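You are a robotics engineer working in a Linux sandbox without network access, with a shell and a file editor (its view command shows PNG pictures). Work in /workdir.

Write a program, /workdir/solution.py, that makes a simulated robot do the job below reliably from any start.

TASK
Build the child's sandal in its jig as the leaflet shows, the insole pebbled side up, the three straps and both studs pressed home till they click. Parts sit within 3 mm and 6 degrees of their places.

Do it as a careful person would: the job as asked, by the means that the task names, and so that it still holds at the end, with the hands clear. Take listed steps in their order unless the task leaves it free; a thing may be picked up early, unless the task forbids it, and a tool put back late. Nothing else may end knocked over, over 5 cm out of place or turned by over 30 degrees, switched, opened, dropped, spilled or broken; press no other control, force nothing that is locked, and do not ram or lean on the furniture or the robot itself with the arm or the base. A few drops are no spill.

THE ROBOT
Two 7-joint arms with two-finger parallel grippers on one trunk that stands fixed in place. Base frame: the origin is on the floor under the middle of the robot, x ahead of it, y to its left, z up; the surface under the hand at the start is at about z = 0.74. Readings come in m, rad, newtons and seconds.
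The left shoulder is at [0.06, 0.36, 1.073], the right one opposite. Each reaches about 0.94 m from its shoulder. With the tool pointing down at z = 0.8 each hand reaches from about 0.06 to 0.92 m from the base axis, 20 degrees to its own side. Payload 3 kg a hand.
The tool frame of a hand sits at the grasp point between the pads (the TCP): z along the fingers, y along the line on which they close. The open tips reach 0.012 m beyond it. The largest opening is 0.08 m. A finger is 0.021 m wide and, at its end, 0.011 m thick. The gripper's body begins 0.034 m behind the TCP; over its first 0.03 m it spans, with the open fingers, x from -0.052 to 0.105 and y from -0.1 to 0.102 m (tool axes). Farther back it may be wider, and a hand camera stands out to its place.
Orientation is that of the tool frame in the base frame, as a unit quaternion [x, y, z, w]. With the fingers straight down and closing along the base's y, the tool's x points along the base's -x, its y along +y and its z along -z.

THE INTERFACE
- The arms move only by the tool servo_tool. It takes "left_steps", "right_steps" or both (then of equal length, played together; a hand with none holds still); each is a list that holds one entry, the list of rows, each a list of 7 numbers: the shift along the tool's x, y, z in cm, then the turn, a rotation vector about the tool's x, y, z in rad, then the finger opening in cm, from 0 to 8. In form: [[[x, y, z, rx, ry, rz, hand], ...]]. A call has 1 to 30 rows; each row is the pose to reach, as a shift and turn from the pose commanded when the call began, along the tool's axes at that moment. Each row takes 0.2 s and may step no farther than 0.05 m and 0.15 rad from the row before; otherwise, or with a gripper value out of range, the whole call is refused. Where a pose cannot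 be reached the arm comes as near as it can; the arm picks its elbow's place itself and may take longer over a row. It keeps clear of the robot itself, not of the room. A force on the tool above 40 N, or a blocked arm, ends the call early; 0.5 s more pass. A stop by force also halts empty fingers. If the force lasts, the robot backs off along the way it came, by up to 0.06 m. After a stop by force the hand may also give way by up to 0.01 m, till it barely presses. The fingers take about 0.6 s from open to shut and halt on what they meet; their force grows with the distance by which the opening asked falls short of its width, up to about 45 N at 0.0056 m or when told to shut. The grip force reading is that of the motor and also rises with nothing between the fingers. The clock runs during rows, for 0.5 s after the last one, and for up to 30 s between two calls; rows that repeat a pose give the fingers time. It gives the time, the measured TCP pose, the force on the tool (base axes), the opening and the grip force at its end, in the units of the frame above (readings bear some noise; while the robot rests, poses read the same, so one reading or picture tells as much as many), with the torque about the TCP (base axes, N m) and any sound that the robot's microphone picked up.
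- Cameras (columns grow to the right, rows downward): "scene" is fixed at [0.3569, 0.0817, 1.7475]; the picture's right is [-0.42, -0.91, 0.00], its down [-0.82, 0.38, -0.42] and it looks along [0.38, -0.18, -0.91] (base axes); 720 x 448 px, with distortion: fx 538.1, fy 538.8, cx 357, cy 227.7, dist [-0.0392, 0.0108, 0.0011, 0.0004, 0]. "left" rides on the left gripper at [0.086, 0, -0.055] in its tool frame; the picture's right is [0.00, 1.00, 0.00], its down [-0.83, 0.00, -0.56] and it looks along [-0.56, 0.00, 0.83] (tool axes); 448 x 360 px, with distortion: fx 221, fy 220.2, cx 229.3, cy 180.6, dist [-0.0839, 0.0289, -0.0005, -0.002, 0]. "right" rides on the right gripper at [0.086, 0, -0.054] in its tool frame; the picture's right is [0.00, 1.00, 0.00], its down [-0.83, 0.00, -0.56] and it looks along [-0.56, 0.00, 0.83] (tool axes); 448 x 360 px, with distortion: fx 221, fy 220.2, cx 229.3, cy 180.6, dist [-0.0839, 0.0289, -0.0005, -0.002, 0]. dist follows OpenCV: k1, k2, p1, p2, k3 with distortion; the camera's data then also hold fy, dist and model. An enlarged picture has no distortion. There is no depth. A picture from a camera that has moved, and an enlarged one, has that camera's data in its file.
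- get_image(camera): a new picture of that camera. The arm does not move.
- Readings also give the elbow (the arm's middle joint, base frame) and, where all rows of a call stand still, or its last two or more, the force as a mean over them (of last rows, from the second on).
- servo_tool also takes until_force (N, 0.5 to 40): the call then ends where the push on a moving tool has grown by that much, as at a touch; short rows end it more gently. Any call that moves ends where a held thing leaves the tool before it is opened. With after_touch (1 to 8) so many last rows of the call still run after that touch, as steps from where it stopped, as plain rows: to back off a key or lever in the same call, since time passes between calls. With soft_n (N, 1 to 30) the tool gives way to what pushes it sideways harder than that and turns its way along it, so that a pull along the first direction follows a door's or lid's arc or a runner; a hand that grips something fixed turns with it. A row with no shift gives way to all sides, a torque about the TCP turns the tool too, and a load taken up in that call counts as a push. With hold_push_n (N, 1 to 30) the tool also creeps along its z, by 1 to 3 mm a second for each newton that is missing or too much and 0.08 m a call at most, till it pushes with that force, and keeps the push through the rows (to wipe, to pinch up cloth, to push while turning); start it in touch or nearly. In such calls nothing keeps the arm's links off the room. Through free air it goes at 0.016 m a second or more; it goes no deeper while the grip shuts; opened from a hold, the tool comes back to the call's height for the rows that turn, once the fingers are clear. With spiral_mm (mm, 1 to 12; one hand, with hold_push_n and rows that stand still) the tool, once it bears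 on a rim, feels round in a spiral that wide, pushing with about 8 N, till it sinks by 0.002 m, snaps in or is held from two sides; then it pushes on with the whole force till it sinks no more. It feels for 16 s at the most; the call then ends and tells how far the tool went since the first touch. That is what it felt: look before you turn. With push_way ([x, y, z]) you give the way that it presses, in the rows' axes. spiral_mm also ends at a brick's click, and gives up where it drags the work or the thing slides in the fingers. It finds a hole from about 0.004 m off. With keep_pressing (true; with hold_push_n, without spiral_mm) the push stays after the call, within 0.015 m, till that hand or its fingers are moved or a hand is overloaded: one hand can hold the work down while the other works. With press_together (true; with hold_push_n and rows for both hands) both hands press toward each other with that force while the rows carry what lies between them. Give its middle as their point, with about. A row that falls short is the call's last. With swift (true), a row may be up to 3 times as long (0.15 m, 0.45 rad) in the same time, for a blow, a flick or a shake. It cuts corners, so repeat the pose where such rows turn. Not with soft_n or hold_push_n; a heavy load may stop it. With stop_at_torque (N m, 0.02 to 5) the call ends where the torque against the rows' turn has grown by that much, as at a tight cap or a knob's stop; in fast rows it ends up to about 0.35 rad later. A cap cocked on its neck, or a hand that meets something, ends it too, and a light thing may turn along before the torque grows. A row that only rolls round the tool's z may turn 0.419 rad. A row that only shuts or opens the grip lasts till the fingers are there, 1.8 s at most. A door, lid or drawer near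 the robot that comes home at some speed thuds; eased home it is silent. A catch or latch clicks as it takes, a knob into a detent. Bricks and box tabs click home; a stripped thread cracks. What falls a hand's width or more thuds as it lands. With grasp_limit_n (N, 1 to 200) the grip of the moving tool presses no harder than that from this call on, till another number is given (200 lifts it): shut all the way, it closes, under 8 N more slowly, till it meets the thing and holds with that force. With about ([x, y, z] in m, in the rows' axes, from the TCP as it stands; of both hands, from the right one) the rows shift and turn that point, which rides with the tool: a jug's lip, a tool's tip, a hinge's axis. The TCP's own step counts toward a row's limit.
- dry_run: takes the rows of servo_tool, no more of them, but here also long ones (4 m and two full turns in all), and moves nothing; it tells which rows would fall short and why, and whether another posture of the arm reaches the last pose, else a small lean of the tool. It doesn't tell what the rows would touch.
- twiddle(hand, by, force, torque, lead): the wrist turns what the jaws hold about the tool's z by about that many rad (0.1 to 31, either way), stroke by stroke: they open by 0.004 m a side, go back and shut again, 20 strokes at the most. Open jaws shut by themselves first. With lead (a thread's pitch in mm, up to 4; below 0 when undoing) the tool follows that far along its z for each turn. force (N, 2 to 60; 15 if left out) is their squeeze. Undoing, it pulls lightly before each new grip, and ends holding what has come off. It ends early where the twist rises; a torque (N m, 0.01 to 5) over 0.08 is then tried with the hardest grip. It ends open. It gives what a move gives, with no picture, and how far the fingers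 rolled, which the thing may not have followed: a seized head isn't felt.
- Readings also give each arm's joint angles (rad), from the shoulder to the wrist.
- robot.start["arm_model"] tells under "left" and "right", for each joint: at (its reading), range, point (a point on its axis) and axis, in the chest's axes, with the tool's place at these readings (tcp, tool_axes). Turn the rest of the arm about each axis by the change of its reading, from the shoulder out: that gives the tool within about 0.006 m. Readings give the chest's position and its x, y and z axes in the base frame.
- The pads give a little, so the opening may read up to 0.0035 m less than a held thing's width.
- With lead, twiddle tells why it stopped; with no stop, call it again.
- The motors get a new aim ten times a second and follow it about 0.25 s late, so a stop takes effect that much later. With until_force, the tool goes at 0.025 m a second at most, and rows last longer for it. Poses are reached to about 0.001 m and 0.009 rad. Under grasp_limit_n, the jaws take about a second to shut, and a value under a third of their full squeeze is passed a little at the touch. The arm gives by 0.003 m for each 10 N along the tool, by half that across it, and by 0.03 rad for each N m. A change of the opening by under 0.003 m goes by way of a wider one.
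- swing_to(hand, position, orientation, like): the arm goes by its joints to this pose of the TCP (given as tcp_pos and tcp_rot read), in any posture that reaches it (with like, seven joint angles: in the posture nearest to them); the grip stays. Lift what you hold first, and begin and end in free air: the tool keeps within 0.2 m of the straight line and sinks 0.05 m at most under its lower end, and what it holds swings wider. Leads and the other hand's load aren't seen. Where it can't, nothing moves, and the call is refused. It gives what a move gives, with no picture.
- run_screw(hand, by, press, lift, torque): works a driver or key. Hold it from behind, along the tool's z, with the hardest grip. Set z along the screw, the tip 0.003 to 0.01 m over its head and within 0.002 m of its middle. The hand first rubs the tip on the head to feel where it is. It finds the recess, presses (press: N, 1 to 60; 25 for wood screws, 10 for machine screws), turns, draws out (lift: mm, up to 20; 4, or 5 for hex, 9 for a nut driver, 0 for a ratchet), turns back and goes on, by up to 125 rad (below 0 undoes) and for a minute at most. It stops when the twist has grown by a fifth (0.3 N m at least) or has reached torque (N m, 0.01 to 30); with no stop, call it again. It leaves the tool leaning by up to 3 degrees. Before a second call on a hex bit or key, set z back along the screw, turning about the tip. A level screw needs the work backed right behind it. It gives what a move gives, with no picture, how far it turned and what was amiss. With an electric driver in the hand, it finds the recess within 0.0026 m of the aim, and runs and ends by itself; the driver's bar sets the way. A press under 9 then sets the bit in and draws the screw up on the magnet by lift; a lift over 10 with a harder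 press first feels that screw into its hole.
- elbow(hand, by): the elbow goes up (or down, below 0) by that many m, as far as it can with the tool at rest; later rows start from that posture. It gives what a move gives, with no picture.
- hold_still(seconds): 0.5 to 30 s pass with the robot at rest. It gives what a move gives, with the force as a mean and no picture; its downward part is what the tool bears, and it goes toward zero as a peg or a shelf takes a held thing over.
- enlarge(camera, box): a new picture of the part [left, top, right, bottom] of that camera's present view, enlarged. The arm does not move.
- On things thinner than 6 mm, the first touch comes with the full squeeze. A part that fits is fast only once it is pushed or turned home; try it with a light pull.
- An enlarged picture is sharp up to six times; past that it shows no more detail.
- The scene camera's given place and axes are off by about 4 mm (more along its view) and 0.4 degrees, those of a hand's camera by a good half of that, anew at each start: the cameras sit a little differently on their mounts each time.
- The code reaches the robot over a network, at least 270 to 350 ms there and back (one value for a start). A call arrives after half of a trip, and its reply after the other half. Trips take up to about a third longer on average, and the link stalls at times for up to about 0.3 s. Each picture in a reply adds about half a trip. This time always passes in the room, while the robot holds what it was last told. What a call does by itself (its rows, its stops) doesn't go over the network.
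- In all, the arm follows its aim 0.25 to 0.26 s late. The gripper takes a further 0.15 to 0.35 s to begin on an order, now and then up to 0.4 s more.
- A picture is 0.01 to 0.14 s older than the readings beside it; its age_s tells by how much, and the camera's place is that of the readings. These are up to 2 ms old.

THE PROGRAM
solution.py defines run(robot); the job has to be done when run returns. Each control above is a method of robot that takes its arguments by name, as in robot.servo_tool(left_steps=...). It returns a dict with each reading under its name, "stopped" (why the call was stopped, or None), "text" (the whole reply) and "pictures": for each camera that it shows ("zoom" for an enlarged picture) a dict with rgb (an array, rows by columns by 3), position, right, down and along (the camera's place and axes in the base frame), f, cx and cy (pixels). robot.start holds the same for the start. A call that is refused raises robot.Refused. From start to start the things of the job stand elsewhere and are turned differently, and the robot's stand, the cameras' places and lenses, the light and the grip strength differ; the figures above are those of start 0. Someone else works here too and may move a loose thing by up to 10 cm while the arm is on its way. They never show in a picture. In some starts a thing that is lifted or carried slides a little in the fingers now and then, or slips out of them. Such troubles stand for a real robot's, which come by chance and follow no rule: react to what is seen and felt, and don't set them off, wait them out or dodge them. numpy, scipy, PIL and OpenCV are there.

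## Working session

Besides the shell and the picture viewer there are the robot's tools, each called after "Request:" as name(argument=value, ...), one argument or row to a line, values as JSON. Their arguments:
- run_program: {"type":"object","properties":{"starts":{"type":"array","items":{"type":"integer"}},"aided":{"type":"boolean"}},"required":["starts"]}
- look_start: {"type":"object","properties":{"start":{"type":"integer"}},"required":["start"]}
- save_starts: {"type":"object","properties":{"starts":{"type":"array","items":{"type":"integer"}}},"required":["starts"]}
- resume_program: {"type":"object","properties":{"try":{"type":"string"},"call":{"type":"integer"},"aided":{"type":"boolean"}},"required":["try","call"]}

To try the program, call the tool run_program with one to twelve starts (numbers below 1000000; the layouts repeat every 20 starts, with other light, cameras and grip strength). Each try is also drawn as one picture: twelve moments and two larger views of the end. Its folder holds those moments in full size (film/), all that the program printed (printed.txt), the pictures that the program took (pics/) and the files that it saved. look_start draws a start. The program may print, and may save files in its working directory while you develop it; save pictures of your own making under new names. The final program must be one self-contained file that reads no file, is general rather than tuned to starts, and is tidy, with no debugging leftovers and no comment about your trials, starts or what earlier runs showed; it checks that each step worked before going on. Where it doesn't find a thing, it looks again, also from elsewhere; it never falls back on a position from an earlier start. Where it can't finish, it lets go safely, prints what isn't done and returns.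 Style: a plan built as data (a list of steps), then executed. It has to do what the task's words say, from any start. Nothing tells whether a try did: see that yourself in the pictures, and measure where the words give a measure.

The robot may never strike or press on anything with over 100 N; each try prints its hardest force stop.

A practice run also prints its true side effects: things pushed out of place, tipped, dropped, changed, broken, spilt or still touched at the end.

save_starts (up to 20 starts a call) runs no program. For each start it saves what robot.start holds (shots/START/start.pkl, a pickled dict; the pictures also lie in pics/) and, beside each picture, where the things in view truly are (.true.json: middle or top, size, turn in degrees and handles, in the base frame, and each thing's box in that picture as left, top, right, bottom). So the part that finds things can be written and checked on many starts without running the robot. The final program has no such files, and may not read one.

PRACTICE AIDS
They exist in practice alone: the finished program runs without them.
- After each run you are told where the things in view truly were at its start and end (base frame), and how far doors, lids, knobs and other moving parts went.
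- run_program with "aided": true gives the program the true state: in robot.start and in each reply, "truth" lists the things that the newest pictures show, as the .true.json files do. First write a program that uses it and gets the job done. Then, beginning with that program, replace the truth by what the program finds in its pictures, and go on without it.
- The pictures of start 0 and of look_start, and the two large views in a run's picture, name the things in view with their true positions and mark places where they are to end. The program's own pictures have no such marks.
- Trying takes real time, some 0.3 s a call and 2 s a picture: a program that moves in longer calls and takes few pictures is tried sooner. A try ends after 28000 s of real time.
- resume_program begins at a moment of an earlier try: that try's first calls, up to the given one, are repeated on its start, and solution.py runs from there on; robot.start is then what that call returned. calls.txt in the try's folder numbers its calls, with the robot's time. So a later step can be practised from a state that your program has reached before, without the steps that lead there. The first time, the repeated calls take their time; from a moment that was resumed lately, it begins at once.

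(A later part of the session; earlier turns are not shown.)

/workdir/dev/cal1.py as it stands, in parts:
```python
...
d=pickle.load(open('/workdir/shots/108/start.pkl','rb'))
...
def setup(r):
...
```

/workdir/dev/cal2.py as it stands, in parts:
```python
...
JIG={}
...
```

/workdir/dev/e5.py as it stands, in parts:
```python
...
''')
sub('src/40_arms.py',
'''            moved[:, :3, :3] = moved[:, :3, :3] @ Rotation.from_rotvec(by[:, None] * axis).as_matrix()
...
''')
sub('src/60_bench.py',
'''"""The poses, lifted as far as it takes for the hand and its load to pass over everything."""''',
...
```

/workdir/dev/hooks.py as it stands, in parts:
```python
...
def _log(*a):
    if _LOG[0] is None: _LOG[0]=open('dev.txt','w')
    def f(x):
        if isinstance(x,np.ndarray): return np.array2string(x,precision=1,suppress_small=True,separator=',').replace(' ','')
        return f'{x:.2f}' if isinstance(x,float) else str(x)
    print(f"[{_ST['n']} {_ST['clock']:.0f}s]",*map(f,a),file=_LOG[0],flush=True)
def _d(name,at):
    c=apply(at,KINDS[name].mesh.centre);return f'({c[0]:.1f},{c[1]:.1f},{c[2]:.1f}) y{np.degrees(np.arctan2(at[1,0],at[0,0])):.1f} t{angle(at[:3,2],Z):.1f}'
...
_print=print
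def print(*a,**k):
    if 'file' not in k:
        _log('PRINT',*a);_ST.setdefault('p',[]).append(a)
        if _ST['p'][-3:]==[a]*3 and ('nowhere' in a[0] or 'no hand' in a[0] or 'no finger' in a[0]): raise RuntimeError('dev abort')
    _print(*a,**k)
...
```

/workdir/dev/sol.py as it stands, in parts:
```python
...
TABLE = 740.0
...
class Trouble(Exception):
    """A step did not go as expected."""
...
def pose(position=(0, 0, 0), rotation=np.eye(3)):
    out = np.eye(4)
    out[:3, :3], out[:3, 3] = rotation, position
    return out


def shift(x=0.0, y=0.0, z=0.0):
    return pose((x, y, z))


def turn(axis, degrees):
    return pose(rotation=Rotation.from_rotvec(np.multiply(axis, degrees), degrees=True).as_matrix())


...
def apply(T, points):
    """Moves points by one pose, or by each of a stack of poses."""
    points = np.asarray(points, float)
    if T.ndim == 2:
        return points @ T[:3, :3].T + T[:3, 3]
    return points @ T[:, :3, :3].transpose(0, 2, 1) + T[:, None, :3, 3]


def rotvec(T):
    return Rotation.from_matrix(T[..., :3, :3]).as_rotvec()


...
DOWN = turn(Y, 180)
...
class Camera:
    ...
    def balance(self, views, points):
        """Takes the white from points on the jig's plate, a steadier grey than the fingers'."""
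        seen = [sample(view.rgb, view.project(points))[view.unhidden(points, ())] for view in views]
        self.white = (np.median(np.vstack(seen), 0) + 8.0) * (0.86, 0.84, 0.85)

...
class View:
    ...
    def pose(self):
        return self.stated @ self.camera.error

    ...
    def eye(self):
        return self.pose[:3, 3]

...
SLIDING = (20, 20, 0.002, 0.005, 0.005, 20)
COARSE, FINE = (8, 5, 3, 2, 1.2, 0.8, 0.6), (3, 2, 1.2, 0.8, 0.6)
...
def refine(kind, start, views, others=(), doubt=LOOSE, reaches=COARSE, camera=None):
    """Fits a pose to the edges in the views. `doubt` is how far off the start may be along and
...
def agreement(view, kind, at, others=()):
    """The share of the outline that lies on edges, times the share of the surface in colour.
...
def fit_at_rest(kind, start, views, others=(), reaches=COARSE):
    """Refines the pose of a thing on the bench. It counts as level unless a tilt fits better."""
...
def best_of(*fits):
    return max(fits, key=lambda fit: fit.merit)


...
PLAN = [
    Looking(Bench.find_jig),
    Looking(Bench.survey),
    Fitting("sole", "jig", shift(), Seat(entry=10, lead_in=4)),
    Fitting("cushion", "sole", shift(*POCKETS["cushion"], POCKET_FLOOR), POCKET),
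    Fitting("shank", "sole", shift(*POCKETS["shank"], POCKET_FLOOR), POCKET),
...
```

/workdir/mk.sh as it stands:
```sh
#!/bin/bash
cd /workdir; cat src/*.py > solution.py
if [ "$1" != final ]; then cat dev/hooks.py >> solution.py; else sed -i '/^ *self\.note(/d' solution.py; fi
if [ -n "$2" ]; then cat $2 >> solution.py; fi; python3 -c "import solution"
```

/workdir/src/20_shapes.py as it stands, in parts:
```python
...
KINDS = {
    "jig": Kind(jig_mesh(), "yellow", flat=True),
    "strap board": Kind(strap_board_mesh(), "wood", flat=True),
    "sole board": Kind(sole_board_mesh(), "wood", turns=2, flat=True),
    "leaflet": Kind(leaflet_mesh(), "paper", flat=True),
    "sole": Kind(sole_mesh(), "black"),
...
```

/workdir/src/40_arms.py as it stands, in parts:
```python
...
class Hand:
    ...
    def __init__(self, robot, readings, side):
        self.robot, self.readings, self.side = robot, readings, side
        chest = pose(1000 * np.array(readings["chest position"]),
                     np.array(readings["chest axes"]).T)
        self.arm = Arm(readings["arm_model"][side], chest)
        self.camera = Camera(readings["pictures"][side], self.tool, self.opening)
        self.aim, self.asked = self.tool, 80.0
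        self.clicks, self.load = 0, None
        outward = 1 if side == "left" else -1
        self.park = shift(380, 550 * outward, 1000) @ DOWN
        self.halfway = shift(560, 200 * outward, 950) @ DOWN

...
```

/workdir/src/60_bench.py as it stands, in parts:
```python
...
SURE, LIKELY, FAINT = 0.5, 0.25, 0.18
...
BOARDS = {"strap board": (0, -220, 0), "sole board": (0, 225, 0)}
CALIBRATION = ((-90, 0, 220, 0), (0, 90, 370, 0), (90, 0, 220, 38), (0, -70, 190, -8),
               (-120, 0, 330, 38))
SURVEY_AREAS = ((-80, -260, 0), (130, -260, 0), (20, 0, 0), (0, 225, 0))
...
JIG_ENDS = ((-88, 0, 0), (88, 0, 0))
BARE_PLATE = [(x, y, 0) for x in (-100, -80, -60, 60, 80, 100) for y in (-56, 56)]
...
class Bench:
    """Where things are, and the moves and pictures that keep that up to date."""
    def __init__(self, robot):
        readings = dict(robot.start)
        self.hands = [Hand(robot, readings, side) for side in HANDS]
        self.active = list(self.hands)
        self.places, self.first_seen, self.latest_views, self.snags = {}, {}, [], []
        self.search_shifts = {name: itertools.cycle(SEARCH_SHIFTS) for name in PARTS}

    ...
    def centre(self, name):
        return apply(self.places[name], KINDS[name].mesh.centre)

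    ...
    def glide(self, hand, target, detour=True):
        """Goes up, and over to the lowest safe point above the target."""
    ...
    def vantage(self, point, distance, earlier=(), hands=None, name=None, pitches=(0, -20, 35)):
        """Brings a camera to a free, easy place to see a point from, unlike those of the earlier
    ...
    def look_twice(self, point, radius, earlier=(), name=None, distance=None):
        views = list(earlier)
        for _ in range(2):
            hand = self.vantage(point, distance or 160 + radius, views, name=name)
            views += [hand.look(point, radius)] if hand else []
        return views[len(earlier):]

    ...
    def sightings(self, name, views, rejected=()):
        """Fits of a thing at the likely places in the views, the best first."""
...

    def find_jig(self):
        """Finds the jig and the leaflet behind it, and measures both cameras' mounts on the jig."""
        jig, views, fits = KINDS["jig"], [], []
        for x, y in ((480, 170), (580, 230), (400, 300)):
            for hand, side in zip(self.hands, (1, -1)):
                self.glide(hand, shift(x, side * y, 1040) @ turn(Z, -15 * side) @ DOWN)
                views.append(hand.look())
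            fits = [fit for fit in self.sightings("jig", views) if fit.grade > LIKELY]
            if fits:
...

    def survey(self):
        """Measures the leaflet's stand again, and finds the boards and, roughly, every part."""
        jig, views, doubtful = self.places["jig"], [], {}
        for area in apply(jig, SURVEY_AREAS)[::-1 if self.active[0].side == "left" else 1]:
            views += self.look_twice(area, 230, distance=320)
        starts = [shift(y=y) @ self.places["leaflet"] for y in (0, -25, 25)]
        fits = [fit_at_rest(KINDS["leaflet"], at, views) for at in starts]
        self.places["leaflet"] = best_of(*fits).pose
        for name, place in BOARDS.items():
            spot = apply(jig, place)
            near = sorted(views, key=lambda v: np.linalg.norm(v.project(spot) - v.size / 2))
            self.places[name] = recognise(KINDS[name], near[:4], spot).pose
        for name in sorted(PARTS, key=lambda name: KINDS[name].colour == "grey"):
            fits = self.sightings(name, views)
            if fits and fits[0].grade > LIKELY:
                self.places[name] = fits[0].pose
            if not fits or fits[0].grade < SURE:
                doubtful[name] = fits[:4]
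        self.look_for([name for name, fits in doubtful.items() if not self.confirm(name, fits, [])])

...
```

```bash
cd /workdir && python3 - <<'E'
p='src/60_bench.py';s=open(p).read()
a=s.index('    def find_jig(self):');b=s.index('    def survey(self):')
new='''    def sight_jig(self):
        """Finds the jig and the leaflet behind it, roughly, and each time from other places. The
        cameras don't agree yet, so the jig is fitted to each picture alone."""
        for x, y in itertools.islice(self.lookouts, len(LOOKOUTS)):
            self.active += [hand for hand in self.hands if hand not in self.active]
            views = []
            for hand in self.active:
                side = hand.outward
                self.glide(hand, shift(x, side * y, 1040) @ turn(Z, -15 * side) @ DOWN)
                views.append(hand.look())
            self.places.clear()
            fits = [fit for view in views for fit in self.sightings("jig", [view])]
            if fits and best_of(*fits).grade >= SURE:
                break
        else:
            raise Trouble("the jig is not in sight")
        self.places["jig"] = best_of(*fits).pose
        starts = [shift(*self.centre("jig")[:2] + (x, y), TABLE) @ turn(Z, yaw)
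                  for x in (170, 205, 240) for y in (-54, -18, 18, 54) for yaw in (-11, 0, 11)]
        fits = [fit_at_rest(KINDS["leaflet"], at, views) for at in starts]
        self.places["leaflet"] = best_of(*fits).pose

    def calibrate(self, hand):
        """Measures the jig together with the mount of a hand's camera, trying it both ways round."""
        camera, views, outcomes = hand.camera, [], []
        for x, y, distance, pitch in CALIBRATION:
            point = self.centre("jig") + (x, y, 0)
            if self.vantage(point, distance, views[-4:], [hand], pitches=[pitch]):
                views += [hand.look(end, 50) for end in apply(self.places["jig"], JIG_ENDS)]
        for yaw in (0, 180):
            camera.error = np.eye(4)
            fit = refine(KINDS["jig"], self.places["jig"] @ turn(Z, yaw), views, (), SLIDING,
                         (14, *COARSE, *FINE[2:]), camera)
            outcomes.append((np.median([grade or 0 for grade in fit.grades]), fit, camera.error))
        grade, fit, error = max(outcomes, key=lambda outcome: outcome[0])
        if grade < SURE:
            camera.error = np.eye(4)
            raise Trouble(f"the {hand.side} camera shows no clear jig")
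        self.places["jig"], camera.error = fit.pose, error
        camera.balance(views, apply(fit.pose, BARE_PLATE))

    def find_jig(self):
        self.sight_jig()
        for hand in self.hands:
            self.calibrate(hand)

'''
s=s[:a]+new+s[b:]
s=s.replace('''CALIBRATION = (''','''LOOKOUTS = ((480, 170), (580, 230), (400, 300))
CALIBRATION = (''',1)
s=s.replace('''        self.search_shifts = {''','''        self.lookouts = itertools.cycle(LOOKOUTS)
        self.search_shifts = {''',1)
open(p,'w').write(s)
p='src/40_arms.py';s=open(p).read()
s=s.replace('''        outward = 1 if side == "left" else -1
        self.park = shift(380, 550 * outward, 1000) @ DOWN
        self.halfway = shift(560, 200 * outward, 950) @ DOWN''','''        self.outward = 1 if side == "left" else -1
        self.park = shift(380, 550 * self.outward, 1000) @ DOWN
        self.halfway = shift(560, 200 * self.outward, 950) @ DOWN''')
open(p,'w').write(s)
E
grep -n "leaflet\|def clutter_mesh" -A0 src/20_shapes.py; sed -n '/def clutter_mesh/,/^$/p;/def leaflet/,/^$/p' src/20_shapes.py
cd dev && export OMP_NUM_THREADS=1 OPENBLAS_NUM_THREADS=1 && python3 -c "import load" && cat > cal3.py <<'E'
from cal2 import *
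LEAF={}
for s in range(20):
    for f in glob.glob(f'/workdir/shots/{s}/pics/*.true.json'):
        for x in json.load(open(f))['things']:
            if x.get('name')=='sandal leaflet': LEAF[s]=(1000*np.array(x['centre']),x['yaw']+90)
for s,r in Q[int(sys.argv[1])::2]:
    b,view,n=setup(r);t=time.time();k=[0]
    def look(h):
        def f(*a):
            k[0]+=1;return view(k[0]-1,h)
        return f
    for h in (0,1): b.hands[h].look=look(h)
    b.glide=lambda *a:None
    b.vantage=lambda p,d,e,hands,**kw:hands[0]
    b.sight_jig()
    L=b.places['leaflet'];c=b.centre('leaflet');yaw=np.degrees(np.arctan2(L[1,0],L[0,0]))
    g=[agreement(view(h,h),KINDS['leaflet'],L) for h in (0,1)]
    out=f'{s%20:3d} {s:4d} leaf {c[0]:.0f} {c[1]:.0f} yaw {yaw:.1f} g {g[0] or 0:.2f} {g[1] or 0:.2f}'
    if s%20 in LEAF: out+=f' err {(c-LEAF[s%20][0])[:2].round()} {yaw-LEAF[s%20][1]:.1f}'
    if int(os.path.basename(r)[:3])>=30 and n>=22:
        try:
            for h in b.hands[:1 if s==108 else 2]: b.calibrate(h)
            out+=f' jig {(b.centre("jig")-JIG[s%20])[:2].round(1)}'
        except Trouble as x: out+=f' TROUBLE {x}'
    print(out,os.path.basename(r)[:3],flush=True)
E
(python3 cal3.py 0 > cal_a.txt 2>&1 &) ; python3 cal3.py 1 > cal_b.txt 2>&1; sleep 15; sort -n -k1,1 -k2,2 cal_a.txt cal_b.txt
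```

```text
211:def leaflet_mesh():
--
216:def clutter_mesh():
--
258:    "leaflet": Kind(leaflet_mesh(), "paper", flat=True),
def leaflet_mesh():
    return Mesh([stack([(oblong(193 - 190 * t, 420) + (96.5 + 39 * t, 0), 265 * t)
                        for t in np.linspace(0, 1, 25)])])

def clutter_mesh():
    """Stands for whatever lies on the tables on either side, as seen from the jig."""
    return Mesh([prism(oblong(700, 400) + (0, y), 0, 45 - PLATE) for y in (-710, 710)])

  0   20 leaf 1039 61 yaw -1.4 g 0.79 0.43 026
  0   40 leaf 1041 51 yaw -1.6 g 0.61 0.54 027
  0   60 leaf 1034 55 yaw -1.7 g 0.80 0.27 028
  0   80 leaf 1041 56 yaw -1.3 g 0.69 0.45 jig [ 0.2 -0.9] 035
  0  100 leaf 1042 55 yaw -1.5 g 0.71 0.63 jig [ 0.6 -0.9] 045
  1   21 leaf 1006 -45 yaw 13.3 g 0.22 0.55 err [4. 2.] -0.7 026
  1   41 leaf 1006 -48 yaw 13.9 g 0.46 0.66 err [ 4. -1.] -0.1 jig [ 0.6 -0.8] 033
  1   61 leaf 1004 -47 yaw 13.7 g 0.60 0.77 err [ 2. -0.] -0.3 029
  1   81 leaf 1009 -46 yaw 13.8 g 0.64 0.48 err [7. 1.] -0.2 jig [0.4 0. ] 035
  1  101 leaf 1006 -50 yaw 13.8 g 0.44 0.61 err [ 4. -3.] -0.2 jig [ 0.3 -0.2] 045
  2    2 leaf 996 -4 yaw 5.2 g 0.34 0.74 025
  2   22 leaf 997 -3 yaw 5.6 g 0.19 0.76 026
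  2   42 leaf 995 -2 yaw 5.4 g 0.24 0.74 028
  2   62 leaf 996 -1 yaw 5.7 g 0.00 0.75 jig [ 0.7 -0.7] 034
  2   82 leaf 999 -5 yaw 5.6 g 0.45 0.73 jig [ 0.2 -0.7] 035
  2  102 leaf 999 -8 yaw 5.5 g 0.55 0.78 jig [ 0.6 -0.5] 036
  2  122 leaf 984 65 yaw 5.3 g 0.36 0.00 jig [ 0.5 -0.2] 046
  3   23 leaf 949 40 yaw -7.5 g 0.73 0.52 026
  3   43 leaf 949 44 yaw -7.3 g 0.62 0.32 028
  3   63 leaf 950 42 yaw -7.4 g 0.52 0.59 jig [-0.1 -0.2] 034
  3   83 leaf 955 47 yaw -6.7 g 0.58 0.50 jig [ 0.3 -0.4] 040
  3  103 leaf 948 42 yaw -7.5 g 0.53 0.39 jig [ 0.6 -0.3] 046
  4    4 leaf 948 31 yaw 3.2 g 0.46 0.69 025
  4   24 leaf 948 37 yaw 2.5 g 0.74 0.57 026
  4   44 leaf 946 32 yaw 2.5 g 0.48 0.63 jig [ 0.2 -0.4] 033
  4   64 leaf 952 31 yaw -0.3 g 0.40 0.47 jig [ 0.3 -0.4] 034
  4  104 leaf 946 32 yaw 2.2 g 0.62 0.68 jig [0.4 0.3] 046
  5   25 leaf 945 126 yaw -1.9 g 0.69 0.16 err [ 7. -0.] 0.1 026
  5   45 leaf 942 149 yaw -2.2 g 0.58 0.10 err [ 4. 23.] -0.2 028
  5   65 leaf 942 122 yaw -2.3 g 0.70 0.42 err [ 4. -4.] -0.3 jig [ 0.1 -0.3] 034
  5   85 leaf 943 122 yaw -2.5 g 0.60 0.64 err [ 5. -4.] -0.5 jig [ 0.3 -0.7] 040
  5  105 leaf 939 130 yaw -2.8 g 0.59 0.01 err [1. 4.] -0.8 jig [ 0.5 -0.2] 046
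  6   46 leaf 922 -14 yaw 2.5 g 0.51 0.72 028
  6   66 leaf 933 -11 yaw 2.4 g 0.48 0.19 jig [ 0.7 -0.1] 034
  6   86 leaf 925 -13 yaw 1.6 g 0.60 0.72 jig [ 0.3 -0.2] 036
  6  106 leaf 924 -9 yaw 1.7 g 0.62 0.43 jig [ 0.2 -0. ] 046
  7    7 leaf 979 86 yaw 5.9 g 0.64 0.76 err [6. 0.] -0.1 023
  7   27 leaf 979 85 yaw 6.0 g 0.70 0.46 err [ 6. -1.] -0.0 026
  7   47 leaf 974 85 yaw 6.1 g 0.56 0.73 err [ 1. -1.] 0.1 jig [ 0.2 -0.7] 033
  7   67 leaf 974 87 yaw 5.9 g 0.69 0.72 err [1. 1.] -0.1 jig [0.2 0. ] 034
  7   87 leaf 980 86 yaw 6.2 g 0.28 0.81 err [7. 0.] 0.2 jig [-0.   0.1] 036
  7  107 leaf 974 84 yaw 5.6 g 0.51 0.74 err [ 1. -2.] -0.4 jig [ 0.2 -0.9] 046
  8   28 leaf 852 -2 yaw -1.0 g 0.62 0.72 err [ 1. -3.] -0.0 026
  8   48 leaf 857 2 yaw -0.2 g 0.47 0.47 err [6. 1.] 0.8 028
  8   68 leaf 850 -0 yaw -0.6 g 0.35 0.00 err [-1. -1.] 0.4 jig [ 0.7 -0.6] 034
  8   88 leaf 853 -1 yaw -1.1 g 0.60 0.59 err [ 2. -2.] -0.1 jig [ 0.2 -0.4] 040
  8  108 leaf 850 -2 yaw -1.0 g 0.49 0.43 err [-1. -3.] 0.0 046
  9    9 leaf 1041 -126 yaw 6.7 g 0.19 0.74 025
  9   29 leaf 1044 -123 yaw 7.6 g 0.28 0.51 026
  9   49 leaf 1046 -126 yaw 7.0 g 0.36 0.59 028
  9   69 leaf 1042 -123 yaw 6.2 g 0.25 0.68 jig [ 0.4 -0.4] 034
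  9   89 leaf 1039 -122 yaw 6.3 g 0.43 0.63 jig [ 0.5 -0.1] 036
 10   30 leaf 983 85 yaw 4.0 g 0.61 0.16 027
 10   50 leaf 982 80 yaw 3.7 g 0.42 0.40 028
 10   70 leaf 984 102 yaw 4.0 g 0.64 0.28 jig [ 0.3 -0.9] 034
 10   90 leaf 984 81 yaw 3.3 g 0.54 0.50 jig [ 0.5 -0.8] 040
 10  110 leaf 986 85 yaw 4.5 g 0.43 0.48 jig [ 0.6 -0.1] 046
 11   31 leaf 1038 103 yaw -1.5 g 0.54 0.46 027
 11   51 leaf 1049 98 yaw -1.3 g 0.64 0.33 028
 11   71 leaf 1051 102 yaw -1.1 g 0.67 0.45 jig [ 0.5 -0.5] 030
 11   91 leaf 1061 105 yaw -1.3 g 0.51 0.19 jig [ 0.8 -0.1] 036
 11  111 leaf 1043 99 yaw -1.4 g 0.76 0.60 jig [ 0.4 -0.7] 046
 12   12 leaf 929 -36 yaw -5.1 g 0.66 0.60 025
 12   32 leaf 927 -40 yaw -5.3 g 0.73 0.86 027
 12   52 leaf 922 -37 yaw -5.7 g 0.69 0.34 029
 12   72 leaf 922 -37 yaw -5.3 g 0.53 0.63 jig [ 0.  -0.7] 035
 12   92 leaf 925 -40 yaw -5.5 g 0.76 0.73 jig [ 0.1 -0.5] 045
 13   33 leaf 929 20 yaw 2.4 g 0.78 0.56 027
 13   53 leaf 930 13 yaw 2.0 g 0.87 0.59 jig [-0.1 -0.3] 033
 13   73 leaf 932 13 yaw 3.1 g 0.20 0.72 jig [ 0.5 -0.2] 034
 13   93 leaf 930 16 yaw 2.1 g 0.83 0.51 jig [ 0.7 -0.3] 045
 14   34 leaf 941 -12 yaw -8.6 g 0.67 0.43 027
 14   54 leaf 939 -14 yaw -9.0 g 0.58 0.48 029
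 14   74 leaf 950 -17 yaw -10.3 g 0.44 0.35 jig [ 0.7 -0.7] 035
 14   94 leaf 941 -11 yaw -9.0 g 0.39 0.38 jig [ 0.8 -0.3] 045
 15   15 leaf 962 40 yaw 0.8 g 0.58 0.21 025
 15   35 leaf 958 38 yaw 0.5 g 0.38 0.48 027
 15   55 leaf 956 39 yaw -0.4 g 0.78 0.43 029
 15   75 leaf 961 36 yaw 0.4 g 0.71 0.24 jig [ 0.4 -0. ] 035
 15   95 leaf 957 40 yaw 0.2 g 0.77 0.39 jig [ 0.2 -0.2] 045
 16   16 leaf 1054 91 yaw -7.6 g 0.77 0.13 025
 16   36 leaf 1051 90 yaw -7.4 g 0.74 0.46 027
 16   56 leaf 1048 90 yaw -7.4 g 0.57 0.49 029
 16   76 leaf 1051 88 yaw -7.4 g 0.53 0.60 jig [ 0.6 -0.4] 035
 16   96 leaf 1051 91 yaw -7.2 g 0.62 0.54 jig [-0.1 -1.1] 045
 17   37 leaf 1034 67 yaw 12.9 g 0.69 0.25 027
 17   57 leaf 1039 64 yaw 13.1 g 0.05 0.62 029
 17   77 leaf 1035 66 yaw 12.8 g 0.60 0.63 jig [ 0.1 -0.4] 035
 17   97 leaf 1033 64 yaw 12.9 g 0.63 0.76 jig [ 0.3 -0.9] 045
 18   38 leaf 1106 -23 yaw 1.1 g 0.28 0.35 027
 18   58 leaf 1106 -20 yaw 3.4 g 0.34 0.55 029
 18   78 leaf 1106 -20 yaw 3.4 g 0.37 0.50 jig [ 0.7 -0.5] 035
 18   98 leaf 1104 -24 yaw 3.2 g 0.55 0.61 jig [ 0.8 -0.7] 045
 19   19 leaf 964 -25 yaw 6.1 g 0.55 0.66 023
 19   39 leaf 965 -31 yaw 6.0 g 0.29 0.61 027
 19   59 leaf 965 -27 yaw 6.2 g 0.51 0.72 029
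 19   79 leaf 965 -27 yaw 5.8 g 0.33 0.65 jig [ 0.1 -0.9] 035
 19   99 leaf 963 -26 yaw 5.7 g 0.44 0.46 jig [-0.  -0.3] 045
```

```bash
cd /workdir/dev && export OMP_NUM_THREADS=1 OPENBLAS_NUM_THREADS=1 && cat > cal4.py <<'E'
from cal2 import *
ref={}
for l in open('cal_a.txt').readlines()+open('cal_b.txt').readlines():
    w=l.split();ref.setdefault(int(w[0]),[]).append((float(w[3]),float(w[4]),float(w[6])))
ref={k:np.median(v,0) for k,v in ref.items()}
LF=KINDS['leaflet']
for s,r in Q[int(sys.argv[1])::2]:
    b,view,n=setup(r);views=[view(0,0),view(1,1)]
    starts = [shift(*JIG[s%20][:2] + (x, y), TABLE) @ turn(Z, yaw)
                  for x in (170, 205, 240) for y in (-54, -18, 18, 54) for yaw in (-11, 0, 11)]
    out=f'{s%20:3d} {s:4d}';B=[]
    def err(f):
        c=apply(f.pose,LF.mesh.centre);return np.array([c[0],c[1],np.degrees(np.arctan2(f.pose[1,0],f.pose[0,0]))])-ref[s%20]
    for v in views:
        fits=[fit_at_rest(LF,at,[v]) for at in starts];f=best_of(*fits);B.append(f)
        bad=max([x.grade for x in fits if np.abs(err(x)[:2]).max()>20],default=0)
        out+=f' | g {f.grade:.2f} bad {bad:.2f} err {err(f).round()}'
    e=err(best_of(*B))
    print(out,'BAD' if np.abs(e[:2]).max()>15 else '',flush=True)
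E
(python3 cal4.py 0 > cal_c.txt 2>&1 &) ; python3 cal4.py 1 > cal_d.txt 2>&1; sleep 10; cat cal_c.txt cal_d.txt | wc -l; sort -n -k1,1 -k2,2 cal_c.txt cal_d.txt | grep BAD; python3 - <<'E'
import re,numpy as np
M=[];E_=[]
for l in open('cal_c.txt').readlines()+open('cal_d.txt').readlines():
    x=re.findall(r'g ([\d.]+) bad ([\d.]+) err \[(.*?)\]',l)
    g=[float(a[0]) for a in x];k=int(np.argmax(g))
    M.append(max(g)-max(float(a[1]) for a in x));E_.append(np.abs(np.array(x[k][2].split(),float)))
print(np.sort(M)[:15].round(2));print(np.sort(E_,0)[-8:])
E
```

```text
98
  5   45 | g 0.60 bad 0.60 err [-0. 23.  0.] | g 0.33 bad 0.29 err [-7. -8. -0.] BAD
  5   65 | g 0.71 bad 0.57 err [ 1. 18. -0.] | g 0.44 bad 0.33 err [ 0. -5. -0.] BAD
[0.   0.   0.02 0.03 0.04 0.08 0.09 0.09 0.09 0.11 0.13 0.14 0.14 0.14
 0.14]
[[ 6.  6.  1.]
 [ 6.  6.  1.]
 [ 7.  7.  1.]
 [ 7.  7.  1.]
 [ 7. 10.  1.]
 [ 8. 11.  1.]
 [12. 18.  1.]
 [12. 23.  1.]]
```

```bash
cd /workdir && python3 - <<'E'
p='src/60_bench.py';s=open(p).read()
s=s.replace('''        cameras don't agree yet, so the jig is fitted to each picture alone."""''','''        cameras don't agree yet, so each picture is fitted alone."""''')
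s=s.replace('''        fits = [fit_at_rest(KINDS["leaflet"], at, views) for at in starts]
        self.places["leaflet"] = best_of(*fits).pose

    def calibrate''','''        fits = [fit_at_rest(KINDS["leaflet"], at, [view]) for at in starts for view in views]
        self.places["leaflet"] = best_of(*fits).pose

    def calibrate''')
s=s.replace('''for y in (0, -25, 25)]''','''for y in range(-50, 51, 25)]''')
s=s.replace('''"""Measures the jig together with the mount of a hand's camera, trying it both ways round."""''','''"""Measures the jig and a camera's mount together, with the jig tried both ways round."""''')
open(p,'w').write(s)
E
cat > dev/x_cal.py <<'E'

# experiment: force the retries of the first steps, stop after the survey
_C={'n':0,'s':0}
_cal=Bench.calibrate
def _calibrate(s,hand):
    _cal(s,hand);_C['n']+=1
    _log('calibrated',hand.side,_d('jig',s.places['jig']),_d('leaflet',s.places['leaflet']),np.r_[hand.camera.error[:3,3],1000*rotvec(hand.camera.error)])
    if _C['n'] in (1,3):
        hand.camera.error=np.eye(4);raise Trouble('injected '+hand.side)
Bench.calibrate=_calibrate
_sv=Bench.survey
def _survey(s):
    _C['s']+=1
    if _C['s']==1:
        s.look_twice(apply(s.places['jig'],SURVEY_AREAS[1]),230,distance=320);raise Trouble('injected survey')
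    _sv(s);_print('leaflet',_d('leaflet',s.places['leaflet']),'jig',_d('jig',s.places['jig']),sorted(s.places))
PLAN[1].method=_survey
del PLAN[2:]
E
./mk.sh dev dev/x_cal.py; sed -n '/def sight_jig/,/def look_for/p' src/60_bench.py
```

```text
    def sight_jig(self):
        """Finds the jig and the leaflet behind it, roughly, and each time from other places. The
        cameras don't agree yet, so each picture is fitted alone."""
        for x, y in itertools.islice(self.lookouts, len(LOOKOUTS)):
            self.active += [hand for hand in self.hands if hand not in self.active]
            views = []
            for hand in self.active:
                side = hand.outward
                self.glide(hand, shift(x, side * y, 1040) @ turn(Z, -15 * side) @ DOWN)
                views.append(hand.look())
            self.places.clear()
            fits = [fit for view in views for fit in self.sightings("jig", [view])]
            if fits and best_of(*fits).grade >= SURE:
                break
        else:
            raise Trouble("the jig is not in sight")
        self.places["jig"] = best_of(*fits).pose
        starts = [shift(*self.centre("jig")[:2] + (x, y), TABLE) @ turn(Z, yaw)
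                  for x in (170, 205, 240) for y in (-54, -18, 18, 54) for yaw in (-11, 0, 11)]
        fits = [fit_at_rest(KINDS["leaflet"], at, [view]) for at in starts for view in views]
        self.places["leaflet"] = best_of(*fits).pose

    def calibrate(self, hand):
        """Measures the jig and a camera's mount together, with the jig tried both ways round."""
        camera, views, outcomes = hand.camera, [], []
        for x, y, distance, pitch in CALIBRATION:
            point = self.centre("jig") + (x, y, 0)
            if self.vantage(point, distance, views[-4:], [hand], pitches=[pitch]):
                views += [hand.look(end, 50) for end in apply(self.places["jig"], JIG_ENDS)]
        for yaw in (0, 180):
            camera.error = np.eye(4)
            fit = refine(KINDS["jig"], self.places["jig"] @ turn(Z, yaw), views, (), SLIDING,
                         (14, *COARSE, *FINE[2:]), camera)
            outcomes.append((np.median([grade or 0 for grade in fit.grades]), fit, camera.error))
        grade, fit, error = max(outcomes, key=lambda outcome: outcome[0])
        if grade < SURE:
            camera.error = np.eye(4)
            raise Trouble(f"the {hand.side} camera shows no clear jig")
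        self.places["jig"], camera.error = fit.pose, error
        camera.balance(views, apply(fit.pose, BARE_PLATE))

    def find_jig(self):
        self.sight_jig()
        for hand in self.hands:
            self.calibrate(hand)

    def survey(self):
        """Measures the leaflet's stand again, and finds the boards and, roughly, every part."""
        jig, views, doubtful = self.places["jig"], [], {}
        for area in apply(jig, SURVEY_AREAS)[::-1 if self.active[0].side == "left" else 1]:
            views += self.look_twice(area, 230, distance=320)
        starts = [shift(y=y) @ self.places["leaflet"] for y in range(-50, 51, 25)]
        fits = [fit_at_rest(KINDS["leaflet"], at, views) for at in starts]
        self.places["leaflet"] = best_of(*fits).pose
        for name, place in BOARDS.items():
            spot = apply(jig, place)
            near = sorted(views, key=lambda v: np.linalg.norm(v.project(spot) - v.size / 2))
            self.places[name] = recognise(KINDS[name], near[:4], spot).pose
        for name in sorted(PARTS, key=lambda name: KINDS[name].colour == "grey"):
            fits = self.sightings(name, views)
            if fits and fits[0].grade > LIKELY:
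                self.places[name] = fits[0].pose
            if not fits or fits[0].grade < SURE:
                doubtful[name] = fits[:4]
        self.look_for([name for name, fits in doubtful.items() if not self.confirm(name, fits, [])])

    def look_for(self, names):
```

Request:
run_program(
  starts=[108,94,122,98,105,109],
  aided=true,
)

```text
start 108: the program ran to its end; ended at 220 s after 113 calls; force stops 0; side effects: none; picture: runs/048_start108/film.png
truly, at the start (base frame, m): sandal jig middle [0.565, -0.035, 0.751], turned -90.0 degrees; sandal sole middle [0.565, 0.124, 0.769], turned -90.0 degrees; heel ring middle [0.46, -0.345, 0.76], turned -90.0 degrees; heel core middle [0.45, -0.285, 0.76], turned -90.0 degrees; shank middle [0.54, -0.345, 0.76], turned -90.0 degrees; ball cushion middle [0.617, -0.34, 0.76], turned -90.0 degrees; sandal insole middle [0.565, 0.249, 0.762], turned -90.0 degrees; toe strap middle [0.535, -0.434, 0.766], turned 77.0 degrees; instep strap middle [0.593, -0.276, 0.782], turned -3.0 degrees; heel strap middle [0.877, -0.306, 0.752], turned 55.0 degrees; pink stud middle [0.635, -0.399, 0.746], turned -171.0 degrees; yellow stud middle [0.473, -0.418, 0.746], turned -104.0 degrees; sole board middle [0.565, 0.185, 0.749], turned -90.0 degrees; strap board middle [0.565, -0.255, 0.766], turned -90.0 degrees; sandal leaflet middle [0.851, 0.001, 0.873], turned -91.0 degrees; yellow duster middle [0.551, -0.624, 0.754]
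truly, at the end (base frame, m): sandal jig middle [0.565, -0.035, 0.751], turned -90.0 degrees; sandal sole middle [0.565, 0.124, 0.769], turned -90.0 degrees; heel ring middle [0.46, -0.345, 0.76], turned -90.0 degrees; heel core middle [0.45, -0.285, 0.76], turned -90.0 degrees; shank middle [0.54, -0.345, 0.76], turned -90.0 degrees; ball cushion middle [0.617, -0.34, 0.76], turned -90.0 degrees; sandal insole middle [0.565, 0.249, 0.762], turned -90.0 degrees; toe strap middle [0.535, -0.434, 0.766], turned 77.0 degrees; instep strap middle [0.593, -0.276, 0.782], turned -3.0 degrees; heel strap middle [0.877, -0.306, 0.752], turned 55.0 degrees; pink stud middle [0.635, -0.399, 0.746], turned -171.0 degrees; yellow stud middle [0.473, -0.418, 0.746], turned -104.0 degrees; yellow-banded insole pair middle [0.444, 0.57, 0.749], turned -177.0 degrees; green-banded insole pair middle [0.538, 0.57, 0.749], turned 178.0 degrees; yellow duster middle [0.551, -0.624, 0.754]; orange-banded insole pair middle [0.632, 0.57, 0.749], turned -178.0 degrees
Starting the step over, because injected left.
Starting the step over, because injected right.
Starting the step over, because injected survey.
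leaflet (851.7,1.3,872.5) y-1.0 t0.0 jig (565.1,-35.2,752.0) y0.1 t0.0 ['core', 'cushion', 'heel strap', 'insole', 'instep strap', 'jig', 'leaflet', 'pink stud', 'ring', 'shank', 'sole', 'sole board', 'strap board', 'toe strap', 'yellow stud']
The sandal is built.

start 94: the program ran to its end; ended at 276 s after 133 calls; force stops 0; side effects: none; picture: runs/048_start94/film.png
truly, at the start (base frame, m): sandal jig middle [0.615, 0.015, 0.751], turned -90.0 degrees; sandal sole middle [0.552, 0.171, 0.766], turned 103.0 degrees; heel ring middle [0.51, -0.295, 0.76], turned -90.0 degrees; heel core middle [0.5, -0.235, 0.76], turned -90.0 degrees; shank middle [0.59, -0.295, 0.76], turned -90.0 degrees; ball cushion middle [0.667, -0.29, 0.76], turned -90.0 degrees; sandal insole middle [0.629, 0.3, 0.762], turned -86.0 degrees; toe strap middle [0.591, -0.087, 0.774], turned 9.0 degrees; instep strap middle [0.793, -0.36, 0.774], turned 154.0 degrees; heel strap middle [0.489, -0.103, 0.757], turned 148.0 degrees; pink stud middle [0.613, -0.21, 0.754], turned 157.0 degrees; yellow stud middle [0.552, -0.355, 0.746], turned -69.0 degrees; sole board middle [0.634, 0.236, 0.749], turned -86.0 degrees; strap board middle [0.615, -0.205, 0.766], turned -90.0 degrees; yellow duster middle [0.601, -0.574, 0.754]; green-banded insole pair middle [0.588, 0.62, 0.749], turned 178.0 degrees
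truly, at the end (base frame, m): sandal jig middle [0.615, 0.015, 0.751], turned -90.0 degrees; sandal sole middle [0.552, 0.171, 0.766], turned 103.0 degrees; heel ring middle [0.51, -0.295, 0.76], turned -90.0 degrees; heel core middle [0.5, -0.235, 0.76], turned -90.0 degrees; shank middle [0.59, -0.295, 0.76], turned -90.0 degrees; ball cushion middle [0.667, -0.29, 0.76], turned -90.0 degrees; sandal insole middle [0.629, 0.3, 0.762], turned -86.0 degrees; toe strap middle [0.591, -0.087, 0.774], turned 9.0 degrees; instep strap middle [0.793, -0.36, 0.774], turned 154.0 degrees; heel strap middle [0.489, -0.103, 0.757], turned 148.0 degrees; pink stud middle [0.613, -0.21, 0.754], turned 157.0 degrees; yellow stud middle [0.552, -0.355, 0.746], turned -69.0 degrees; yellow-banded insole pair middle [0.494, 0.62, 0.749], turned -177.0 degrees; yellow duster middle [0.601, -0.574, 0.754]; green-banded insole pair middle [0.588, 0.62, 0.749], turned 178.0 degrees; orange-banded insole pair middle [0.682, 0.62, 0.749], turned -178.0 degrees
Starting the step over, because injected left.
Starting the step over, because injected right.
Starting the step over, because injected survey.
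leaflet (941.0,-13.4,872.5) y-8.9 t0.0 jig (615.8,14.7,752.0) y0.2 t0.0 ['core', 'cushion', 'heel strap', 'insole', 'instep strap', 'jig', 'leaflet', 'pink stud', 'ring', 'shank', 'sole', 'sole board', 'strap board', 'toe strap', 'yellow stud']
The sandal is built.

start 122: the program ran to its end; ended at 215 s after 114 calls; force stops 0; side effects: none; picture: runs/048_start122/film.png
truly, at the start (base frame, m): sandal jig middle [0.665, 0.015, 0.751], turned -90.0 degrees; sandal sole middle [0.703, 0.179, 0.769], turned -86.0 degrees; heel ring middle [0.56, -0.295, 0.76], turned -90.0 degrees; heel core middle [0.55, -0.235, 0.76], turned -90.0 degrees; shank middle [0.64, -0.295, 0.76], turned -90.0 degrees; ball cushion middle [0.717, -0.29, 0.76], turned -90.0 degrees; sandal insole middle [0.693, 0.304, 0.762], turned -86.0 degrees; toe strap middle [0.492, -0.248, 0.766], turned -93.0 degrees; instep strap middle [0.629, -0.388, 0.774], turned -15.0 degrees; heel strap middle [0.586, -0.155, 0.779], turned -90.0 degrees; pink stud middle [0.707, -0.228, 0.754], turned -151.0 degrees; yellow stud middle [0.788, -0.362, 0.746], turned 105.0 degrees; strap board middle [0.665, -0.205, 0.766], turned -90.0 degrees; sole board middle [0.698, 0.24, 0.749], turned -86.0 degrees; yellow duster middle [0.65, -0.574, 0.754]
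truly, at the end (base frame, m): sandal jig middle [0.665, 0.015, 0.751], turned -90.0 degrees; sandal sole middle [0.703, 0.179, 0.769], turned -86.0 degrees; heel ring middle [0.56, -0.295, 0.76], turned -90.0 degrees; heel core middle [0.55, -0.235, 0.76], turned -90.0 degrees; shank middle [0.64, -0.295, 0.76], turned -90.0 degrees; ball cushion middle [0.717, -0.29, 0.76], turned -90.0 degrees; sandal insole middle [0.693, 0.304, 0.762], turned -86.0 degrees; toe strap middle [0.492, -0.248, 0.766], turned -93.0 degrees; instep strap middle [0.629, -0.388, 0.774], turned -15.0 degrees; heel strap middle [0.586, -0.155, 0.779], turned -90.0 degrees; pink stud middle [0.707, -0.228, 0.754], turned -151.0 degrees; yellow stud middle [0.788, -0.362, 0.746], turned 105.0 degrees; yellow-banded insole pair middle [0.544, 0.619, 0.749], turned -177.0 degrees; yellow duster middle [0.65, -0.574, 0.754]; green-banded insole pair middle [0.638, 0.62, 0.749], turned 178.0 degrees; orange-banded insole pair middle [0.732, 0.619, 0.749], turned -178.0 degrees
Starting the step over, because injected left.
Starting the step over, because injected right.
Starting the step over, because injected survey.
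leaflet (996.8,-2.0,872.5) y5.3 t0.0 jig (665.3,14.7,752.0) y0.1 t0.0 ['core', 'cushion', 'heel strap', 'insole', 'instep strap', 'jig', 'leaflet', 'pink stud', 'ring', 'shank', 'sole', 'sole board', 'strap board', 'toe strap', 'yellow stud']
The sandal is built.

start 98: the program ran to its end; ended at 222 s after 114 calls; force stops 0; side effects: none; picture: runs/048_start98/film.png
truly, at the start (base frame, m): sandal jig middle [0.765, -0.035, 0.751], turned -90.0 degrees; sandal sole middle [0.75, 0.117, 0.769], turned -90.0 degrees; heel ring middle [0.658, -0.34, 0.76], turned -93.0 degrees; heel core middle [0.651, -0.279, 0.76], turned -93.0 degrees; shank middle [0.738, -0.343, 0.76], turned -93.0 degrees; ball cushion middle [0.815, -0.342, 0.76], turned -93.0 degrees; sandal insole middle [0.751, 0.243, 0.762], turned -90.0 degrees; toe strap middle [0.865, -0.193, 0.774], turned -98.0 degrees; instep strap middle [0.78, -0.241, 0.782], turned 161.0 degrees; heel strap middle [0.768, -0.153, 0.763], turned 92.0 degrees; pink stud middle [0.85, -0.42, 0.746], turned -114.0 degrees; yellow stud middle [0.748, -0.391, 0.746], turned 143.0 degrees; sole board middle [0.75, 0.178, 0.749], turned -90.0 degrees
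truly, at the end (base frame, m): sandal jig middle [0.765, -0.035, 0.751], turned -90.0 degrees; sandal sole middle [0.75, 0.117, 0.769], turned -90.0 degrees; heel ring middle [0.658, -0.34, 0.76], turned -93.0 degrees; heel core middle [0.651, -0.279, 0.76], turned -93.0 degrees; shank middle [0.738, -0.343, 0.76], turned -93.0 degrees; ball cushion middle [0.815, -0.342, 0.76], turned -93.0 degrees; sandal insole middle [0.751, 0.243, 0.762], turned -90.0 degrees; toe strap middle [0.865, -0.193, 0.774], turned -98.0 degrees; instep strap middle [0.78, -0.241, 0.782], turned 161.0 degrees; heel strap middle [0.768, -0.153, 0.763], turned 92.0 degrees; pink stud middle [0.85, -0.42, 0.746], turned -114.0 degrees; yellow stud middle [0.748, -0.391, 0.746], turned 143.0 degrees; yellow-banded insole pair middle [0.644, 0.57, 0.749], turned -177.0 degrees; green-banded insole pair middle [0.738, 0.57, 0.749], turned 178.0 degrees
Starting the step over, because injected left.
Starting the step over, because injected right.
Starting the step over, because injected survey.
leaflet (1105.3,-21.1,872.5) y3.3 t0.0 jig (765.6,-35.7,751.9) y0.1 t0.0 ['core', 'cushion', 'heel strap', 'insole', 'instep strap', 'jig', 'leaflet', 'pink stud', 'ring', 'shank', 'sole', 'sole board', 'strap board', 'toe strap', 'yellow stud']
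The sandal is built.

start 105: the program ran to its end; ended at 230 s after 118 calls; force stops 0; side effects: none; picture: runs/048_start105/film.png
truly, at the start (base frame, m): sandal jig middle [0.615, 0.115, 0.751], turned -90.0 degrees; sandal sole middle [0.615, 0.274, 0.769], turned -90.0 degrees; heel ring middle [0.51, -0.195, 0.76], turned -90.0 degrees; heel core middle [0.5, -0.135, 0.76], turned -90.0 degrees; shank middle [0.59, -0.195, 0.76], turned -90.0 degrees; ball cushion middle [0.667, -0.19, 0.76], turned -90.0 degrees; sandal insole middle [0.615, 0.399, 0.762], turned -90.0 degrees; toe strap middle [0.861, -0.179, 0.766], turned 167.0 degrees; instep strap middle [0.85, -0.234, 0.774], turned 6.0 degrees; heel strap middle [0.583, -0.255, 0.755], turned -147.0 degrees; pink stud middle [0.629, -0.049, 0.754], turned 88.0 degrees; yellow stud middle [0.782, 0.032, 0.746], turned -168.0 degrees; sole board middle [0.615, 0.335, 0.749], turned -90.0 degrees; strap board middle [0.615, -0.105, 0.766], turned -90.0 degrees; yellow duster middle [0.6, -0.474, 0.754]; green buffing cloth middle [0.765, -0.482, 0.762]
truly, at the end (base frame, m): sandal jig middle [0.615, 0.115, 0.751], turned -90.0 degrees; sandal sole middle [0.615, 0.274, 0.769], turned -90.0 degrees; heel ring middle [0.51, -0.195, 0.76], turned -90.0 degrees; heel core middle [0.5, -0.135, 0.76], turned -90.0 degrees; shank middle [0.59, -0.195, 0.76], turned -90.0 degrees; ball cushion middle [0.667, -0.19, 0.76], turned -90.0 degrees; sandal insole middle [0.615, 0.399, 0.762], turned -90.0 degrees; toe strap middle [0.861, -0.179, 0.766], turned 167.0 degrees; instep strap middle [0.85, -0.234, 0.774], turned 6.0 degrees; heel strap middle [0.583, -0.255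, 0.755], turned -147.0 degrees; pink stud middle [0.629, -0.049, 0.754], turned 88.0 degrees; yellow stud middle [0.782, 0.032, 0.746], turned -168.0 degrees; yellow-banded insole pair middle [0.494, 0.719, 0.749], turned -177.0 degrees; yellow duster middle [0.6, -0.474, 0.754]; green-banded insole pair middle [0.588, 0.72, 0.749], turned 178.0 degrees; sole board middle [0.615, 0.335, 0.749], turned -90.0 degrees
Starting the step over, because injected left.
Starting the step over, because injected right.
Starting the step over, because injected survey.
leaflet (944.5,126.4,872.5) y-2.2 t0.0 jig (615.5,114.7,752.0) y0.1 t0.0 ['core', 'cushion', 'heel strap', 'insole', 'instep strap', 'jig', 'leaflet', 'pink stud', 'ring', 'shank', 'sole', 'sole board', 'strap board', 'toe strap', 'yellow stud']
The sandal is built.

start 109: the program ran to its end; ended at 229 s after 118 calls; force stops 0; side effects: none; picture: runs/048_start109/film.png
truly, at the start (base frame, m): sandal jig middle [0.715, -0.085, 0.751], turned -90.0 degrees; sandal sole middle [0.741, 0.098, 0.769], turned -95.0 degrees; heel ring middle [0.61, -0.395, 0.76], turned -90.0 degrees; heel core middle [0.6, -0.335, 0.76], turned -90.0 degrees; shank middle [0.69, -0.395, 0.76], turned -90.0 degrees; ball cushion middle [0.767, -0.39, 0.76], turned -90.0 degrees; sandal insole middle [0.675, 0.208, 0.762], turned -86.0 degrees; toe strap middle [0.722, -0.199, 0.774], turned 17.0 degrees; instep strap middle [0.744, -0.279, 0.782], turned -139.0 degrees; heel strap middle [0.614, -0.215, 0.766], turned 95.0 degrees; pink stud middle [0.634, -0.459, 0.746], turned -151.0 degrees; yellow stud middle [0.809, -0.32, 0.754], turned -5.0 degrees; sole board middle [0.679, 0.144, 0.749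], turned -86.0 degrees
truly, at the end (base frame, m): sandal jig middle [0.715, -0.085, 0.751], turned -90.0 degrees; sandal sole middle [0.741, 0.098, 0.769], turned -95.0 degrees; heel ring middle [0.61, -0.395, 0.76], turned -90.0 degrees; heel core middle [0.6, -0.335, 0.76], turned -90.0 degrees; shank middle [0.69, -0.395, 0.76], turned -90.0 degrees; ball cushion middle [0.767, -0.39, 0.76], turned -90.0 degrees; sandal insole middle [0.675, 0.208, 0.762], turned -86.0 degrees; toe strap middle [0.722, -0.199, 0.774], turned 17.0 degrees; instep strap middle [0.744, -0.279, 0.782], turned -139.0 degrees; heel strap middle [0.614, -0.215, 0.766], turned 95.0 degrees; pink stud middle [0.634, -0.459, 0.746], turned -151.0 degrees; yellow stud middle [0.809, -0.32, 0.754], turned -5.0 degrees; yellow-banded insole pair middle [0.594, 0.519, 0.749], turned -177.0 degrees; green-banded insole pair middle [0.688, 0.52, 0.749], turned 178.0 degrees; sample box right front ear middle [0.598, 0.797, 0.741], turned to -0.0 degrees (shut 90.0, open 0.0); yellow duster middle [0.7, -0.674, 0.754]
truly, parts that move: sample box right front ear turns from 90 (shut) to 0 (open) degrees: -0 at the start, -0 to -0 on the way, -0 at the end; sample box right inner wall turns from 90 (shut) to 0 (open) degrees: 0 at the start, 0 to 0 on the way, 0 at the end
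Starting the step over, because injected left.
Starting the step over, because injected right.
Starting the step over, because injected survey.
leaflet (1041.1,-125.3,872.5) y6.2 t0.0 jig (715.7,-85.6,752.0) y0.1 t0.0 ['core', 'cushion', 'heel strap', 'insole', 'instep strap', 'jig', 'leaflet', 'pink stud', 'ring', 'shank', 'sole', 'sole board', 'strap board', 'toe strap', 'yellow stud']
The sandal is built.
```

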